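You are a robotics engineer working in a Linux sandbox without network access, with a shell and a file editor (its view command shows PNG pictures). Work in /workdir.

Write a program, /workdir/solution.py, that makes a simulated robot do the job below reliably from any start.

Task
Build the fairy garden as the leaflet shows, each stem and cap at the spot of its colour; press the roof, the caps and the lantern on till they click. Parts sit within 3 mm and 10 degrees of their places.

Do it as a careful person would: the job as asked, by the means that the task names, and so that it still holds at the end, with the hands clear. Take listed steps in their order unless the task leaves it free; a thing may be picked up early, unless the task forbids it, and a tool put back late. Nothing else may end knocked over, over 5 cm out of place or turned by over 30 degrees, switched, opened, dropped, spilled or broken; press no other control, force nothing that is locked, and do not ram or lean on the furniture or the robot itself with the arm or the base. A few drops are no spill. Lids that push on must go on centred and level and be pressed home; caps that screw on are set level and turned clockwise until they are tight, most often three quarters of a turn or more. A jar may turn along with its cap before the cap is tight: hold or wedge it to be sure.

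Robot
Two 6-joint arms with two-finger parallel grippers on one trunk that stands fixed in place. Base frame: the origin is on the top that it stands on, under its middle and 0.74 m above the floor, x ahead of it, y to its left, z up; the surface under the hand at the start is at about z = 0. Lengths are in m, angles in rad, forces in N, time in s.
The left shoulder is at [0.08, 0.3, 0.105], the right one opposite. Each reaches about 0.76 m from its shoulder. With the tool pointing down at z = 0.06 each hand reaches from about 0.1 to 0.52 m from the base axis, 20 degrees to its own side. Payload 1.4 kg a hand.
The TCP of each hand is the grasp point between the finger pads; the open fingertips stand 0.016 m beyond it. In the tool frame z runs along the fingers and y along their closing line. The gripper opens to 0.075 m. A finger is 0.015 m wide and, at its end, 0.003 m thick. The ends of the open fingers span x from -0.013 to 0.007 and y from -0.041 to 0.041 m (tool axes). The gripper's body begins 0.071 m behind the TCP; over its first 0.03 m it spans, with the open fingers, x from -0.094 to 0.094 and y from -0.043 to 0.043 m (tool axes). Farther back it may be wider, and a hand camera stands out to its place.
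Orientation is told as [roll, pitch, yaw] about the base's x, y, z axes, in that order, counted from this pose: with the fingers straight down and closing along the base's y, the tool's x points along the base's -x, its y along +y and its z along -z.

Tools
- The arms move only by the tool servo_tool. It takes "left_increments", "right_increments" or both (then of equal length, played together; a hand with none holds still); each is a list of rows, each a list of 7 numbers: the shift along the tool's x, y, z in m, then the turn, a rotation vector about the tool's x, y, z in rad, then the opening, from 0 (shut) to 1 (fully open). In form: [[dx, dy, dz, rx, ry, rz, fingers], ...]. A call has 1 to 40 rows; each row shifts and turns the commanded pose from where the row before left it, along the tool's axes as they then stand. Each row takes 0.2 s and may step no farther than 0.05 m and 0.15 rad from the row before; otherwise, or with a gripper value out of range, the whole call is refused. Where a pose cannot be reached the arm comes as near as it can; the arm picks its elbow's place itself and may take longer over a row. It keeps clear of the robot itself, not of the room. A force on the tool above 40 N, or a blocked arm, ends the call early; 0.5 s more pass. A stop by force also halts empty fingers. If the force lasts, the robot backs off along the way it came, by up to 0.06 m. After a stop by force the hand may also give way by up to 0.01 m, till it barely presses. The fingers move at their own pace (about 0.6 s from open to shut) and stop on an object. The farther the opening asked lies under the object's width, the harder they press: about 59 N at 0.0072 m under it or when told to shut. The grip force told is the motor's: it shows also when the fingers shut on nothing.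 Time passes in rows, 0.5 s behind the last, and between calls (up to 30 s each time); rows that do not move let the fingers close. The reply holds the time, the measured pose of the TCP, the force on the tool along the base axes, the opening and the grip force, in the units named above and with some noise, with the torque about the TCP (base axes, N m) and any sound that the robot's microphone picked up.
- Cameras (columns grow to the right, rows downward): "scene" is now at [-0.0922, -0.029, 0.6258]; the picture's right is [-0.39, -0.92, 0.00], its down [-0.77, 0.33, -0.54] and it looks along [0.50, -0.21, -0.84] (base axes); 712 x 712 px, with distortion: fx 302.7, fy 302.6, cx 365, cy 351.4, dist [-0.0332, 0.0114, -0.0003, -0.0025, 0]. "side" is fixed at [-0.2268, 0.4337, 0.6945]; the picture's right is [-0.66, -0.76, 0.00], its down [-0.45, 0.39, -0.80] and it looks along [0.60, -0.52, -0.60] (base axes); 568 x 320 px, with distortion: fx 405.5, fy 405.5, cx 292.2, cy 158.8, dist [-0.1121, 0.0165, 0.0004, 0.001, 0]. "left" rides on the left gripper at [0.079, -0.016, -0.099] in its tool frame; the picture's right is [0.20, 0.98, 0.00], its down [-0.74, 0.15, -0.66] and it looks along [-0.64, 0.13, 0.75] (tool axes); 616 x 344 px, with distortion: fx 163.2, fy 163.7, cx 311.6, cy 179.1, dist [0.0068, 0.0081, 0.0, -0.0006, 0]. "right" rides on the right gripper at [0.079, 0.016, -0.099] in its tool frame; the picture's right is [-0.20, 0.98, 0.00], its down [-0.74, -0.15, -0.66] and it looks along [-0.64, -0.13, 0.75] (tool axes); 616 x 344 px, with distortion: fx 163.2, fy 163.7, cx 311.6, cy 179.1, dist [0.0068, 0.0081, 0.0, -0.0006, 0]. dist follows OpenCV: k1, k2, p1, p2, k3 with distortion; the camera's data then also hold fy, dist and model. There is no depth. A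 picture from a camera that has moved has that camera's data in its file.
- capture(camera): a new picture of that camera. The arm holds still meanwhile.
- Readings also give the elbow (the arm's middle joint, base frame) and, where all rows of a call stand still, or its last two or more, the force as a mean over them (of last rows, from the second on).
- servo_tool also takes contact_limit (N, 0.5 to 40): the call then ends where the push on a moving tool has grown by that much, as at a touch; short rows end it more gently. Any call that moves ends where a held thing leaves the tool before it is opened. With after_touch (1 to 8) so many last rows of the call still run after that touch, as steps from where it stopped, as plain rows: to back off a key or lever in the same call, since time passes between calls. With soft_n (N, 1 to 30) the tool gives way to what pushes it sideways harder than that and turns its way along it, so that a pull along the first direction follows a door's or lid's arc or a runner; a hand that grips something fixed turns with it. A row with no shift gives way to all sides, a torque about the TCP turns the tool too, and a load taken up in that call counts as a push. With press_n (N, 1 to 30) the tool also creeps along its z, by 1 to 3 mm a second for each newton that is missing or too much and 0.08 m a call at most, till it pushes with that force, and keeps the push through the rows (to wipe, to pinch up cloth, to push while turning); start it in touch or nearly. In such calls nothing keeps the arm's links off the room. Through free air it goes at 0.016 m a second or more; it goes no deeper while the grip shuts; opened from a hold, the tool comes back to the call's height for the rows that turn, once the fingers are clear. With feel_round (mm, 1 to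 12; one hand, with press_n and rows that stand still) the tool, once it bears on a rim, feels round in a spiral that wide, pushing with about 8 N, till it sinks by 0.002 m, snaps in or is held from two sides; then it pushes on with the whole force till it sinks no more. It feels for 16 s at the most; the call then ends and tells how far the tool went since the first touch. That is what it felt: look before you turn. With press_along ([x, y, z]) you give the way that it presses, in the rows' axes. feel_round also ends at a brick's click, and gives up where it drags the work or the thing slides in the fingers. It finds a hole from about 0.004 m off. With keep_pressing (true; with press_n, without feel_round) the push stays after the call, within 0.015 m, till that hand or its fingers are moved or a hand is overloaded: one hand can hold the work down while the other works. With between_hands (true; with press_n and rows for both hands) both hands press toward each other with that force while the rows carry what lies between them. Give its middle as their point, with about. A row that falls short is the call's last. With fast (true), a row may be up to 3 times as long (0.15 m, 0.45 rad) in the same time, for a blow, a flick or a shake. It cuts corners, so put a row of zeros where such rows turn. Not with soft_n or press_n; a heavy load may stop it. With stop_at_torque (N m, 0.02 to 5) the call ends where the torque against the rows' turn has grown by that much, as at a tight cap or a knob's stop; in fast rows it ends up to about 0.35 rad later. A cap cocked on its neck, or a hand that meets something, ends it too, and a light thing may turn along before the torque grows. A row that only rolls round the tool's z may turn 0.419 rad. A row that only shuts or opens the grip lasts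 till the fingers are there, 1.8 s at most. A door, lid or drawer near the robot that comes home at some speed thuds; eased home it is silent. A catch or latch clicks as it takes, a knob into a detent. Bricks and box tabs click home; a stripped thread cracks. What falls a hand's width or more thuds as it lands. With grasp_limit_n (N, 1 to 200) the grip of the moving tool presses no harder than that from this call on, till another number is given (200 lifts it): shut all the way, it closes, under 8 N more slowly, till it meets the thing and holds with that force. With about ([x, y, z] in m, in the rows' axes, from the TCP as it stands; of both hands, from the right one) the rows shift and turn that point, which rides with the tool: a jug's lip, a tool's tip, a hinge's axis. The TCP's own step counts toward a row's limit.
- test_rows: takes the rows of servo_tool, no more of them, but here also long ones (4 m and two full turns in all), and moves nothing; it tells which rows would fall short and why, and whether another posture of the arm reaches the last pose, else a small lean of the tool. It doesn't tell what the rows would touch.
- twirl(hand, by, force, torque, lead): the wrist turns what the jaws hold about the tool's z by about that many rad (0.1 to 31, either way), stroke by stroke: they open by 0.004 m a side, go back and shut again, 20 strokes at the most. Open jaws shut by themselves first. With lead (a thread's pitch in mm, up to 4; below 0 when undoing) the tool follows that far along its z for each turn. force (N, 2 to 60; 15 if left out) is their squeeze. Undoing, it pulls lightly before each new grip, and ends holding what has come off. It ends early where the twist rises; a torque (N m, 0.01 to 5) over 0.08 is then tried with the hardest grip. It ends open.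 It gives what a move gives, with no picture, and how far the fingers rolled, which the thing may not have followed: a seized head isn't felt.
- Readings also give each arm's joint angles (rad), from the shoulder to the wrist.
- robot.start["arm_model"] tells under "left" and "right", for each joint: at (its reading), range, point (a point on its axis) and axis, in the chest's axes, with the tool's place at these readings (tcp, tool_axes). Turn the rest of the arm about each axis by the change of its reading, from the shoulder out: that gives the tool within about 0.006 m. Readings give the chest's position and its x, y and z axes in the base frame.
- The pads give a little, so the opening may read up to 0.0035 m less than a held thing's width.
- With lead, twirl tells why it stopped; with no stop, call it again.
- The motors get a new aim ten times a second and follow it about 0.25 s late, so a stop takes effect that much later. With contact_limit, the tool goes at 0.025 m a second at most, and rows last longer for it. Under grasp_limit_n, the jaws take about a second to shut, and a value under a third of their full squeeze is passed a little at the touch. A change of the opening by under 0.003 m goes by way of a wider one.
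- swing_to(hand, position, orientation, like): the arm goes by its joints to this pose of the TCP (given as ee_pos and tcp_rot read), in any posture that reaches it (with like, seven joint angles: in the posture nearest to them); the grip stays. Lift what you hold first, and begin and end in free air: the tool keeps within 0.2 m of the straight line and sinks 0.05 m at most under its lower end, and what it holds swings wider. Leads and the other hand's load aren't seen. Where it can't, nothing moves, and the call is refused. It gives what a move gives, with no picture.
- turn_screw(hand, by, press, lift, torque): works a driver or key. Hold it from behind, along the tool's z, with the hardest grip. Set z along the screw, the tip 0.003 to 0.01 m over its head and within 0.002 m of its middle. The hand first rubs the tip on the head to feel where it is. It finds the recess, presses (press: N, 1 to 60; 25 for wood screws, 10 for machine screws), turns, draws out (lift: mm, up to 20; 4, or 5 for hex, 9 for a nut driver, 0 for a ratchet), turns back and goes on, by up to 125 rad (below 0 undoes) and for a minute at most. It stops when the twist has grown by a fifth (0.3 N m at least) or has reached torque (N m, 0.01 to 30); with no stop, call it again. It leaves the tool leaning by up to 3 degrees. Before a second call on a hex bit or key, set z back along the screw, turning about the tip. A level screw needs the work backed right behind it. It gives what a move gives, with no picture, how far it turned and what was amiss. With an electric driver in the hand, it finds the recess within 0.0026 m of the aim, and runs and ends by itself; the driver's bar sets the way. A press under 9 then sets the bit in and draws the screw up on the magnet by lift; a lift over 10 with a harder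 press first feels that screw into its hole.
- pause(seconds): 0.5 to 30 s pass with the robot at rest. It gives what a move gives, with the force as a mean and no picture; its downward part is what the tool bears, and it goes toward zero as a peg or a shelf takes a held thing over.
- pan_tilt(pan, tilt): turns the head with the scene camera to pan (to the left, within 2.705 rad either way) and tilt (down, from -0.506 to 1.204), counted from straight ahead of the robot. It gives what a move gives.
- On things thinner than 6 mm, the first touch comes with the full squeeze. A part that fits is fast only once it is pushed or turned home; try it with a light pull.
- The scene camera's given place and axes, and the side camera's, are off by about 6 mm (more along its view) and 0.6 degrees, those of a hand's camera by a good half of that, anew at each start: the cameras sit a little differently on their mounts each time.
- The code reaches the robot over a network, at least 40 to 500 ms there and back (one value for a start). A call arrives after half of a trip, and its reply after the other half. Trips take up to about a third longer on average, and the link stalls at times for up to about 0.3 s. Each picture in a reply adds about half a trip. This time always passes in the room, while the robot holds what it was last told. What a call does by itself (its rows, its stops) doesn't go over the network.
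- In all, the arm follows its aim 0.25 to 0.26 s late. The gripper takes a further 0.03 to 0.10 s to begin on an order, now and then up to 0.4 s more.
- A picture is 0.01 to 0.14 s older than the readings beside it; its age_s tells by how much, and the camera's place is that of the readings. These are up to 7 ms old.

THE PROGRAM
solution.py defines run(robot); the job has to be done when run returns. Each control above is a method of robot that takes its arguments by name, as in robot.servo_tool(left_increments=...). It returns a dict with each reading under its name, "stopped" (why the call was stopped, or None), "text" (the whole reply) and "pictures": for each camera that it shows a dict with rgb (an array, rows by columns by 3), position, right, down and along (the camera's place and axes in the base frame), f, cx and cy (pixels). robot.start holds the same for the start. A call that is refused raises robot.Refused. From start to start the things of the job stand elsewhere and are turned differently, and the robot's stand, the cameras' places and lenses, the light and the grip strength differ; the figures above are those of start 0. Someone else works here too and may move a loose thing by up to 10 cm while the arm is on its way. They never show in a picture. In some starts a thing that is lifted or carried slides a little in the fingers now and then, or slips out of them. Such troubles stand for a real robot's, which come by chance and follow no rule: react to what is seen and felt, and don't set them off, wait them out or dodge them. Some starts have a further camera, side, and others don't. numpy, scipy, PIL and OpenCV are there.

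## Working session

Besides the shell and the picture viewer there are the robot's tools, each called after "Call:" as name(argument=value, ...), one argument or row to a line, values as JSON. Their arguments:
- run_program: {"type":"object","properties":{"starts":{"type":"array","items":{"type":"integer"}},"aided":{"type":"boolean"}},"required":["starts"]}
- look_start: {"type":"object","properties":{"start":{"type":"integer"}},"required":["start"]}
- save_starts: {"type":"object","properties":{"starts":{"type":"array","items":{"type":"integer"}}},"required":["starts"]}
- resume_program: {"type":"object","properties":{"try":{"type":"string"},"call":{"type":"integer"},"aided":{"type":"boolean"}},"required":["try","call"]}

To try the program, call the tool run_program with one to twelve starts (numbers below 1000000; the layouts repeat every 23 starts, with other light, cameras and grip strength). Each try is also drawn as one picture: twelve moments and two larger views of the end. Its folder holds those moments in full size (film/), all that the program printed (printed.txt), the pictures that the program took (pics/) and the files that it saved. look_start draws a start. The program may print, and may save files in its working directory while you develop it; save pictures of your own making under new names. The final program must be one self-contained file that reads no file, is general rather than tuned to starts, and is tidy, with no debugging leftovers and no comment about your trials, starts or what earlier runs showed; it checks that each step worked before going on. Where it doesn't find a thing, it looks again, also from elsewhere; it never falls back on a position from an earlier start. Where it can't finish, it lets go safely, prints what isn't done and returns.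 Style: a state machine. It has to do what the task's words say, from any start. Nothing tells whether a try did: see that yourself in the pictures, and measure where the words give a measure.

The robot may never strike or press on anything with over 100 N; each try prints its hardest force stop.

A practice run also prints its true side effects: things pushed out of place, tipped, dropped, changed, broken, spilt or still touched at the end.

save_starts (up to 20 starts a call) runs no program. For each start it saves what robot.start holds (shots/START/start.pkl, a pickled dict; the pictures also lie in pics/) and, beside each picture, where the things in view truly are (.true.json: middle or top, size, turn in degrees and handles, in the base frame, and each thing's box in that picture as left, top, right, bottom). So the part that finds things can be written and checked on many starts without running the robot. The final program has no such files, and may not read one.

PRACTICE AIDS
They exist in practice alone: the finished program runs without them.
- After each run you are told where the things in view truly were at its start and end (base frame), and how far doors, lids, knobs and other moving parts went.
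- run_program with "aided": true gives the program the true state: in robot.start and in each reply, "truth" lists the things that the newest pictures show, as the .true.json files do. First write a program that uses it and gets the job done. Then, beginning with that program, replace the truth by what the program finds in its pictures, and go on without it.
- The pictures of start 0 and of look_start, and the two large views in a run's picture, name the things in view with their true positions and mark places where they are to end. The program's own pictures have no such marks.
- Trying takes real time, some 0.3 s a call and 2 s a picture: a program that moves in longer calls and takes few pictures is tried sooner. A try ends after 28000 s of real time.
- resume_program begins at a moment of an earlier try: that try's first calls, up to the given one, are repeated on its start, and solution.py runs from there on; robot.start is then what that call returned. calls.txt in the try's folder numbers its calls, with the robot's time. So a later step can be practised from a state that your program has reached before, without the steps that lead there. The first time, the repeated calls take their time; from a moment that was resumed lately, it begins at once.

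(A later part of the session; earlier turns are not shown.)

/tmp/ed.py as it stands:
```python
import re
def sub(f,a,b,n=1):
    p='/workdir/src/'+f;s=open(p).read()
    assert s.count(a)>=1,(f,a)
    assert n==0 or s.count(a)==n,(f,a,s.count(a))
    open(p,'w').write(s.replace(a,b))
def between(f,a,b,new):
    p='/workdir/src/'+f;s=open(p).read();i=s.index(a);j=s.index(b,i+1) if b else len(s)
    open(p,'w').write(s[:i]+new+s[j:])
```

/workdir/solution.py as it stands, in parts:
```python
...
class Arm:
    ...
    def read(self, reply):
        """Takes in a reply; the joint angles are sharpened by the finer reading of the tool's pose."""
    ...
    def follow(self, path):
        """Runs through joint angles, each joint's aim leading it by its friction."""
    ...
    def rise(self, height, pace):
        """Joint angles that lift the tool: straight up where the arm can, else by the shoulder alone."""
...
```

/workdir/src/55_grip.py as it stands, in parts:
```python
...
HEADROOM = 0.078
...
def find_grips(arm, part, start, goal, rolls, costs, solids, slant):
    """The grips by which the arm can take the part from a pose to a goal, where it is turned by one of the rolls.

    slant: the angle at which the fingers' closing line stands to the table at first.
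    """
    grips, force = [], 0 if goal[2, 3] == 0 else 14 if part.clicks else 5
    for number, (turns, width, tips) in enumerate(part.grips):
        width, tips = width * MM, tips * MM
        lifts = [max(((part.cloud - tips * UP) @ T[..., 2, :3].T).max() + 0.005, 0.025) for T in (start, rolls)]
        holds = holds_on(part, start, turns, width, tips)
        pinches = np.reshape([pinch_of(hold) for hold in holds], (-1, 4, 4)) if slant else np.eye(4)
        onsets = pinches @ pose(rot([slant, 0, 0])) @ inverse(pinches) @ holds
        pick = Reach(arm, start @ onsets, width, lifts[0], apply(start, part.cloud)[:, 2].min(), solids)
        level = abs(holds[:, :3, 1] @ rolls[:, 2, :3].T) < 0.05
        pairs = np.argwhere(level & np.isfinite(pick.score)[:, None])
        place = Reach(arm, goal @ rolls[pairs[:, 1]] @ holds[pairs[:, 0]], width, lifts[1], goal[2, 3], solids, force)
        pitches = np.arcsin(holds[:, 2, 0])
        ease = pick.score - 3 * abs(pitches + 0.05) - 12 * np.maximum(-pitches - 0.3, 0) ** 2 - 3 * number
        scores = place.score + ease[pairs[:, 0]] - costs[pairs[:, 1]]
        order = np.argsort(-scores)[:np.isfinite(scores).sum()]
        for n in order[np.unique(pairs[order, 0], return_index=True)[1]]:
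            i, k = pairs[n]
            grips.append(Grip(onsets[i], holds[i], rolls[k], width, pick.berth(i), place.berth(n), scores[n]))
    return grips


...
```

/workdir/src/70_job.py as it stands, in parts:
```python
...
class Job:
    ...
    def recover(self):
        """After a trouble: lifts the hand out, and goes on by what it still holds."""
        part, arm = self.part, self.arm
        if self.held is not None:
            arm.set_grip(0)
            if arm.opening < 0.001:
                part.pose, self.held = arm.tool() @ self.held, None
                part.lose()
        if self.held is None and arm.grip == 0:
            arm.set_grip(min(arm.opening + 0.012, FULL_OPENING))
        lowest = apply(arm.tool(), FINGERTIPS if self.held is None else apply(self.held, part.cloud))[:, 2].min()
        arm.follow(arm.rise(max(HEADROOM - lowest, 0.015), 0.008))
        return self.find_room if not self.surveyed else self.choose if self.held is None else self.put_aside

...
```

```bash
cd /workdir && cat src/38_parts.py src/60_table.py; cat dev/rec.py 2>/dev/null || find . -name rec.py
```

```text
# ---------------------------------------------------------------- the parts and their places

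ALL_ROUND = range(0, 360, 15)
SLOT_DEPTH = 7
RACK_HALF, RACK_FLOOR, RACK_TOP = (0.034, 0.073), 0.005, 0.013
RACK_SLOTS = [shift(0, y, RACK_FLOOR) for y in (-0.06, -0.02, 0.02, 0.06)]
RACK = rack_shape()

# The share of a picture's contrast that a part's plain shape explains, where it is not about 0.62.
USUAL_FITS = {"lamp post": 0.8, "stump": 0.78, "upper storey": 0.75, "tea light": 0.72, "bridge": 0.7, "lantern": 0.68,
              "short stem": 0.52, "door": 0.5, "fence": 0.5}


class Part:
    """One part of the kit, and what is known of it.

    place: x, y and height over the lawn of its underside, once it is seated.
    lead: how far above that it first meets its peg, ring or slot.
    grips: the turns (degrees) in which the fingers may close on it, its width there, and the fingertips' height.
    period: the turn (degrees) after which it looks the same; 0 if it is round.
    after: the part that has to be seated first.
    """

    def __init__(self, name, shape, paints, place, lead, grips, period=0, after=None, clicks=False, racked=False):
        self.name, self.shape, self.paints, self.grips = name, shape, paints, grips
        self.goal = shift(place[0] * MM, place[1] * MM, (LAWN + place[2]) * MM)
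        self.lead, self.period, self.after, self.clicks, self.racked = lead * MM, period, after, clicks, racked
        self.rolls = np.array([flat(0, 0, np.radians(turn)) for turn in range(0, 360, period or 15)])
        corners = shape.corners.reshape(-1, 3)
        self.cloud = corners[np.unique((corners / 0.005).round(), axis=0, return_index=True)[1]]
        self.height, self.radius = corners[:, 2].max(), norm(corners[:, :2]).max()
        self.flat_sided = racked or period == 180
        self.usual_fit = USUAL_FITS.get(name, 0.62)
        self.play = 0.0006 if self.flat_sided or place[:2] == COTTAGE and self.radius > 0.01 else 0.001
        self.middle = UP * np.average(shape.centres[:, 2], weights=shape.areas)
        self.rests, self.brink = self.balance()
        self.pose = self.last_place = self.seat = None
        self.failures, self.decoys, self.moves = [], [], 0

    def tipped(self, angle):
        """Its pose on the table when it is tipped about its x axis."""
        T = pose(rot([angle, 0, 0])) @ shift(*-self.middle)
        return shift(z=-apply(T, self.shape.corners)[..., 2].min()) @ T

    def balance(self):
        """The angles by which it can be tipped and stay so, and the least angle from which it tips over."""
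        angles = np.radians(np.arange(120 if self.racked else 181))
        heights = np.array([apply(self.tipped(angle), self.middle)[2] for angle in angles])
        rests = angles[(heights == ndimage.minimum_filter1d(heights, 41, mode="mirror")) | (angles == 0)]
        return np.union1d(rests, -rests * (self.name == "door")), angles[np.argmax(np.diff(heights) < 0)]

    def stands(self):
        return tilt_of(self.pose) < 0.1

    def lose(self):
        if self.pose is not None:
            self.last_place = self.pose[:3, 3] * [1, 1, 0]
        self.pose = self.seat = None

    def doubt(self):
        """Gives up a pose that has led to nothing, and trusts it less if it is found again."""
        self.decoys.append(self.pose)
        self.lose()

    def trust(self, T):
        """How much a find at T counts: less where it has fallen over, or was sought in vain."""
        return (1 - 0.08 * tilt_of(T)) * 0.8 ** sum(norm(T[:3, 3] - each[:3, 3]) < 0.02 for each in self.decoys)

    def solids(self, T):
        if self.flat_sided:
            return [Solid(T, *self.shape.corners.max((0, 1))[:2], 0, self.height)]
        heights, radii = self.shape.corners[..., 2], norm(self.shape.corners[..., :2])
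        slim = radii[heights > 0.6 * self.height].max()
        return [Solid(T, 0, 0, self.radius, heights[radii > slim + MM].max(initial=0) + 0.004), Solid(T, 0, 0, slim, self.height)]


def kit():
    """The parts of each step of the leaflet."""
    def round_grip(width, tips):
        return [(ALL_ROUND, width, tips)]

    door = Part("door", door_shape(), ["teal"], (*DOOR_SLOT, -SLOT_DEPTH), SLOT_DEPTH,
                [((90, 270), 23.8, 13), ((0, 180), 4.6, 25)], period=360, racked=True)
    light = Part("tea light", tea_light_shape(), ["white", "flame"], (*COTTAGE, 0), 6, round_grip(34, 7.5))
    lower = Part("lower storey", lower_storey_shape(), ["cream", "cream inside"], (*COTTAGE, 0), 6,
                 round_grip(55, 18), period=360, after=light)
    upper = Part("upper storey", upper_storey_shape(), ["pink", "pink inside"], (*COTTAGE, 39), 7,
                 round_grip(48, 17), period=360, after=lower)
    roof = Part("roof", roof_shape(), ["red"], (*COTTAGE, 70), 7, round_grip(18.4, 42) + round_grip(32.8, -5),
                after=upper, clicks=True)
    pot = Part("chimney pot", chimney_pot_shape(), ["clay", "clay inside"], (*COTTAGE, 126), 8, round_grip(16.6, 4), after=roof)
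    post = Part("lamp post", lamp_post_shape(), ["iron"], (*SPOTS["black"], 0), 10, round_grip(13, 30))
    stems, tops = [], [Part("lantern", lantern_shape(), ["iron", "pane"], (*SPOTS["black"], 58), 7,
                            [(range(0, 360, 60), 19.4, 4)], period=60, after=post, clicks=True)]
    for size, top, colour, radius in (("tall", 52, "purple", 20), ("medium", 38, "yellow", 17.5), ("short", 24, "blue", 15)):
        stems.append(Part(size + " stem", stem_shape(top, colour), ["cream", "brass"], (*SPOTS[colour], 0), 10, round_grip(15, top / 2)))
        tops.append(Part(colour + " cap", cap_shape(radius, colour), [colour], (*SPOTS[colour], top), 7,
                         round_grip(2 * radius, 1.5), after=stems[-1], clicks=True))
    stump = Part("stump", stump_shape(), ["bark", "sawn"], (*SPOTS["brown"], 0), 10, round_grip(26.5, 6))
    bridge = Part("bridge", bridge_shape(), ["wood", "rail"], (*np.mean(BRIDGE_SLOTS, 0), -SLOT_DEPTH), SLOT_DEPTH,
                  [((0, 180), 20, 12), ((90, 270), 56, 3)], period=180)
    fences = [Part("fence", fence_shape(), ["white"], (*slot, -SLOT_DEPTH), SLOT_DEPTH,
                   [((0, 180), 4.6, 15), ((90, 270), 43.4, 13)], period=180, racked=True) for slot in FENCE_SLOTS]
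    return [[door, light], [lower], [upper], [roof], [pot], [post, *stems], tops, [stump, bridge], fences]



# ---------------------------------------------------------------- what is known of the table

class Table:
    """The garden base, the parts and the obstacles round them."""

    def __init__(self):
        self.steps = kit()
        self.parts = sum(self.steps, [])
        self.board = self.rack = None
        self.fixtures, self.clutter = {}, []

    def find_board(self, view):
        """Finds the garden base in a view from the head."""
        board, score = search_board(view, flat(0.3, -0.1, -np.pi / 2), 0.4, np.radians(np.arange(-44, 45, 4)))
        if score > 0.35:
            self.move_board(board)
        return score > 0.35

    def take_as_crowded(self):
        """All round the garden base counts as taken until it has been looked at; the far left always does."""
        self.clutter = [Solid(shift(0.4), 0.4, 1, 0, 0.045)] + [
            Solid(self.board @ shift(side * 0.7), half, 0.6, 0, top) for side in (-1, 1) for half, top in ((0.55, 0.07), (0.35, 0.12))]
        self.fixtures["far left"] = Solid(shift(0.48, self.board[1, 3] + 0.67) @ LEAFLET_LEAN @ shift(0.1), 0.25, 0.3, 0, 0, -0.2)

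    def place_wall(self, views, refine=False):
        ys = self.board[1, 3] - np.arange(0.2, 0.8, 0.002)
        if refine and "wall" in self.fixtures:
            ys = self.fixtures["wall"].pose[1, 3] + np.arange(0.175, 0.225, 0.001)
        wall = find_wall(views, ys)
        if wall is not None:
            self.fixtures["wall"] = Solid(wall @ shift(y=-0.2), 1, 0.206, 0, 1)

    def place_leaflet(self, view):
        leaflet = find_leaflet(view, self.board)
        if leaflet is not None:
            self.fixtures["leaflet"] = Solid(leaflet @ LEAFLET_LEAN @ shift(0.1), 0.205, 0.215, 0, 0.006, -0.2)

    def register(self, view):
        """Sets a view from the head right, by the garden base in it."""
        self.unhide(view)
        board, _ = search_board(view, self.board, 0.04, np.arange(-3, 4) * 0.02)
        T, _, matched, _ = fit_edges(view, inverse(view.pose) @ board, BOARD_EDGES, sigmas(10, 10, 6, 0.6, 0.6, 2), (4, 3, 2, 2), view.free)
        if matched > 60:
            view.pose = self.board @ inverse(T)
        return view

    def move_board(self, board):
        self.board = levelled(board)
        for part in self.parts:
            if part.seat is not None:
                part.pose = self.board @ part.seat

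    def known(self, without=()):
        """The solids of everything that has been recognised."""
        solids = [*ROBOT_BODY, *self.fixtures.values(), Solid(self.board, *BOARD_HALF * MM, 0, LAWN * MM)]
        solids += [] if self.rack is None else [Solid(self.rack, *RACK_HALF, 0, RACK_TOP)]
        return solids + [solid for part in self.parts if part.pose is not None and part not in without
                         for solid in part.solids(part.pose)]

    def sight(self, view, reach=0.0):
        """The garden base's pose as a view shows it, or None; with `reach` it is sought that far round its place."""
        self.unhide(view)
        board = self.board
        if reach:
            board, _ = search_board(view, board, reach, np.arange(-3, 3.1) * reach)
        T, spread, matched, shown = fit_edges(view, inverse(view.pose) @ board, BOARD_EDGES,
                                              sigmas(10, 10, 10, 3, 3, 3) if reach else sigmas(3, 3, 1.5, 0.4, 0.4, 1),
                                              (8, 8, 4, 2, 2) if reach else (5, 2, 2), view.free)
        return view.pose @ T if matched > max(60, 0.6 * shown) and np.trace(spread[:3, :3]) < MM ** 2 else None

    def unhide(self, view, part=None, clouds=()):
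        """Marks in a view what all the parts but one hide, and what further clouds of points do."""
        view.hide([*POST, *clouds, *(apply(each.pose, each.cloud) for each in self.parts if each.pose is not None and each is not part)])

    @staticmethod
    def worth(view, part, T):
        """How well a view shows a part at T, from 0 to about 1."""
        points = apply(inverse(view.pose) @ T, part.cloud)
        away = norm(points.mean(0))
        shown = (sample(view.depth, view.pixels(points)) > points[:, 2].clip(0.03)).mean()
        return shown ** 2 * view.focal[0] / 800 / max(away, 0.2) * np.sqrt(view.pose[2, 3] / away)

    @staticmethod
    def floor(T):
        """The height under which a part that stands at T is hidden in a slot."""
        foot = T[2, 3] * (tilt_of(T) < 0.1)
        return RACK_TOP if 0.003 < foot < 0.009 else LAWN * MM if 0.009 < foot < 0.017 else -1.0

    def slot(self, T):
        """The rack's slot in which a part at T stands, or None."""
        if self.rack is None or self.floor(T) != RACK_TOP:
            return None
        slot = min((self.rack @ each for each in RACK_SLOTS), key=lambda each: norm(each[:3, 3] - T[:3, 3]))
        return slot if slot[:3, 0] @ T[:3, 0] > 0 else slot @ flat(0, 0, np.pi)

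    def best_for(self, part, views, T):
        """The few views that show a part at T best."""
        worths = np.array([self.worth(view, part, T) for view in views])
        return [views[i] for i in np.argsort(worths)[-3:] if worths[i] >= 0.2 * worths.max()]

    def match(self, part, views, T):
        """Fits a part that rests about at T to the views: its pose and how well it fits. In the rack it may lean."""
        views, slot, floor = self.best_for(part, views, T), self.slot(T), self.floor(T)
        if slot is not None:
            pivot = shift(z=(RACK_TOP - RACK_FLOOR) / 2)
            spread = spread_about(pivot, sigmas(1.2, 1.2, 0, 4, 0, 0.4))
            T, quality = best_fit(fit_shape([view], part.shape, slot, spread, (4, 3, 2, 1, 1, 0), floor) for view in views)
            return flat(*(T @ pivot)[:2, 3], yaw_of(T), RACK_FLOOR), quality / part.usual_fit
        rest = inverse(levelled(T @ shift(*part.middle))) @ T
        spread = spread_about(inverse(rest), sigmas(10, 10, 0.5, 0, 0, 12 * (part.flat_sided or 0.1 < tilt_of(T) < 3)))
        for slacks in ((5, 3, 2, 1) if part.radius > 0.025 or tilt_of(T) > 0.1 else (3, 2, 1), (1, 1, 0)):
            fitted, quality = fit_shape(views, part.shape, T, spread, slacks, floor)
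            T = levelled(fitted @ inverse(rest)) @ rest
            if quality < 0.05:
                break
        return T, quality / part.usual_fit

    def match_turn(self, part, views, T):
        """Turns a part that is round but for its windows till they are where the views show them."""
        span = {"upper storey": 60, "lantern": 30}.get(part.name, 180)
        poses = [T @ flat(0, 0, turn) for turn in np.radians(np.arange(-span, span, 6))]
        costs = [sum(np.subtract(*compare(view, part.shape, each, 0)[2:]) for view in views) for each in poses]
        return fit_shape(views, part.shape, poses[np.argmin(costs)], sigmas(1, 1, 0, 0, 0, 5), (1, 0, 0))[0]

    def fit_rack(self, views, T):
        unseen = [part for part in self.parts if part.racked and part.pose is None]
        for slacks in ((5, 5, 3, 2), (2, 1, 1, 0)):
            for view in views:
                self.unhide(view, clouds=[apply(T @ slot, part.cloud) for slot in RACK_SLOTS for part in unseen[:2]])
            T, quality = fit_shape(views, RACK, T, sigmas(5, 5, 0, 0, 0, 3), slacks)
        return T, quality

    def match_rack(self, views):
        """Fits the rack to the views; what stands in it goes along, or is lost with it."""
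        T, quality = self.fit_rack(views, self.rack)
        if quality < 0.45:
            T, quality = best_fit([(T, quality)] + [self.fit_rack(views, self.rack @ shift(*side)) for side in 0.012 * circle(4)])
        LOG("rack", quality=quality, T=T)  #dev
        for part in self.parts:
            if part.pose is not None and self.slot(part.pose) is not None:
                part.pose = T @ inverse(self.rack) @ part.pose
                if quality < 0.15:
                    part.lose()
        self.rack = T if quality >= 0.15 else None

    def review(self, view, wanted):
        """Brings a loose part and those round it up to date. Returns whether all of them are still there."""
        place, known = wanted.pose[:3, 3], [part for part in self.parts if part.pose is not None]
        if self.slot(wanted.pose) is not None:
            self.match_rack([view])
        for part in known:
            if part.pose is not None and part.seat is None and norm(part.pose[:3, 3] - place) < 0.13:
                self.unhide(view, part)
                if self.worth(view, part, part.pose) > (0.15 if part is wanted else 0.4):
                    T, quality = self.match(part, [view], part.pose)
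                    if quality < 0.55:
                        T, quality = best_fit([(T, quality)] + [self.match(part, [view], shift(*side) @ part.pose)
                                                                for side in 0.007 * circle(6)])
                    LOG("review", name=part.name, quality=quality, old=part.pose, T=T, worth=self.worth(view, part, part.pose))  #dev
                    if quality > 0.55:
                        part.pose = T
                    elif quality < 0.3:
                        part.lose()
        return all(part.pose is not None for part in known)

    def guesses(self, search, part, areas, count):
        """Poses worth trying for a part; one that has been lost may have fallen over, or onto the lawn."""
        guesses, lost = [], part.last_place is not None
        if part.racked and self.rack is not None:
            guesses = [self.rack @ slot for slot in RACK_SLOTS]
        for angle in part.rests if lost else [] if guesses else [0]:
            rest, round_from_above = part.tipped(angle), not part.flat_sided and not 0 < abs(angle) < 3
            yaws = np.radians([-90] if round_from_above else np.arange(-90, 270 if angle else 90, 30))
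            sides = np.r_[[(0, 0)], 0.006 * circle(4)][:5 if count > 1 and round_from_above else 1]
            for ground, allowed in areas[:1 + lost]:
                places = search.candidates(part.paints, apply(rest, part.cloud), ground, allowed, count * (1 if lost else 3))
                guesses += [flat(*place[:2] + side, yaw, ground) @ rest for place in places for yaw in yaws for side in sides]
        return guesses

    def share_out(self, found, least):
        """Gives the missing parts the places that suit them best as a whole, one part to a place."""
        taken = [apply(part.pose, part.middle) for part in self.parts if part.pose is not None]
        places = []
        for quality, T, middle, name in sorted(found, key=lambda each: -each[0]):
            if quality > 0.4 and all(norm(middle - other) > 0.02 for other in taken):
                fits = next((fits for other, fits in places if norm(middle - other) < 0.02), None)
                if fits is None:
                    places.append((middle, {name: (quality, T)}))
                else:
                    fits.setdefault(name, (quality, T))
        missing = [part for part in self.parts if part.pose is None]
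        gains = np.reshape([[fits.get(part.name, [0.4])[0] for _, fits in places] for part in missing], (len(missing), len(places)))
        for i, k in zip(*linear_sum_assignment(gains, maximize=True)):
            if gains[i, k] > least:
                T = missing[i].pose = places[k][1][missing[i].name][1]
                self.clutter = [solid for solid in self.clutter if solid.distance(T[:3, 3] + 0.005 * UP) > 0.005]
                LOG("found", name=missing[i].name, quality=gains[i, k], T=T)  #dev

    def find_parts(self, views, everywhere=True):
        """Seeks the parts whose places aren't known, the surest first: round their last places, or all round the garden base."""
        for view in views:
            self.unhide(view)
        search = Search(views, self.board)
        if self.rack is None:
            self.rack = search.rack()
        unseen = [part for part in self.parts if part.racked and part.pose is None]
        if self.rack is not None and unseen:
            self.match_rack(self.best_for(unseen[0], views, self.rack))
        trays = [solid for solid in search.strangers(search.clear_of(self.known(), 0.016)) if solid.half[:2].min() > 0.06]
        lawn = ~search.clear_of([Solid(self.board, *BOARD_HALF * MM, 0, 1)], 0)
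        workplace = (search.places[..., 1] < self.board[1, 3] + 0.37) & everywhere
        for least, count in ((0.8, 1), (0.65, 2), (0.45, 4)):
            for view in views:
                self.unhide(view)
            search.weigh()
            bare, found = search.clear_of(self.known() + trays[:len(trays) * (least > 0.5)], 0.006), []
            for part in {part.name: part for part in self.parts if part.pose is None}.values():
                near = workplace | (part.last_place is not None and norm(search.places - part.last_place) < 0.16)
                for guess in self.guesses(search, part, [(0, bare & near), (LAWN * MM, lawn & near)], count):
                    T, quality = self.match(part, views, guess)
                    found.append((quality * part.trust(T), T, apply(T, part.middle), part.name))
            self.share_out(found, least)
        if everywhere:
            self.clutter = search.strangers(search.clear_of(self.known(), 0.016) & search.clear_of(KEPT_CLEAR, 0.06))

    def free_spots(self, part):
        """Places on the table with room round them, the roomiest first."""
        x, y = np.mgrid[0.14:0.5:0.02, -0.34:0.35:0.02].reshape(2, -1)
        places, spots = np.c_[x, y + self.board[1, 3], 0.005 + 0 * x], []
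        room = np.min([solid.distance(places) for solid in self.known([part]) + self.clutter], 0) - part.radius
        ease = np.where(room > 0.015, np.minimum(room, 0.05) - 0.2 * abs(x - 0.33), -np.inf)
        while np.isfinite(ease.max()):
            spots.append(places[ease.argmax(), :2])
            ease[norm(places[:, :2] - spots[-1]) < 0.07] = -np.inf
        return spots
# dev tail: records every call (without pixels) so that a try can be replayed offline
import pickle as _pk,time as _tm,traceback as _tb
_run=run;_CAP=2300
class Recorder:
    def __init__(s,robot):
        s.r=robot;s.start=robot.start;s.Refused=robot.Refused;s.f=open('rec.pkl','wb');s.n=0;s.put('start',{},robot.start)
    def put(s,name,kw,r):
        r=dict(r);r['pictures']={k:{a:b for a,b in p.items() if a!='rgb'} for k,p in (r.get('pictures') or {}).items()}
        _pk.dump((s.n,name,kw,r),s.f);s.f.flush();s.n+=1
        if r.get('clock',0)>_CAP: raise TimeoutError()
    def __getattr__(s,name):
        def f(**kw):
            try: r=getattr(s.r,name)(**kw)
            except s.Refused as e: s.put(name,kw,dict(refused=str(e),text=str(e),stopped=None));raise
            s.put(name,kw,r);return r
        return f
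def LOG(tag,**k): _pk.dump(dict(k,tag=tag,call=_R.n-1),_L);_L.flush()
def run(robot):
    globals()['_L']=open('log.pkl','wb')
    t=_tm.process_time();R=Recorder(robot);globals()['_R']=R
    try: _run(R)
    except TimeoutError: print('cap')
    except Exception: print(_tb.format_exc()[-500:])
    print('cpu %.0f calls %d'%(_tm.process_time()-t,R.n))
```

```bash
cd /tmp && cat > e1.py <<'EOF'
from ed import *
sub('55_grip.py','np.arcsin(holds[:, 2, 0])','np.arcsin(holds[:, 2, 0].clip(-1, 1))')
sub('70_job.py','''        arm.follow(arm.rise(max(HEADROOM - lowest, 0.015), 0.008))
''','''        if lowest < 0.2:
            arm.follow(arm.rise(max(HEADROOM - lowest, 0.015), 0.008))
''')
EOF
python e1.py && cd /workdir && ./build.sh rec.py && python -c "import ast;ast.parse(open('solution.py').read())"
```

```text
(no output)
```

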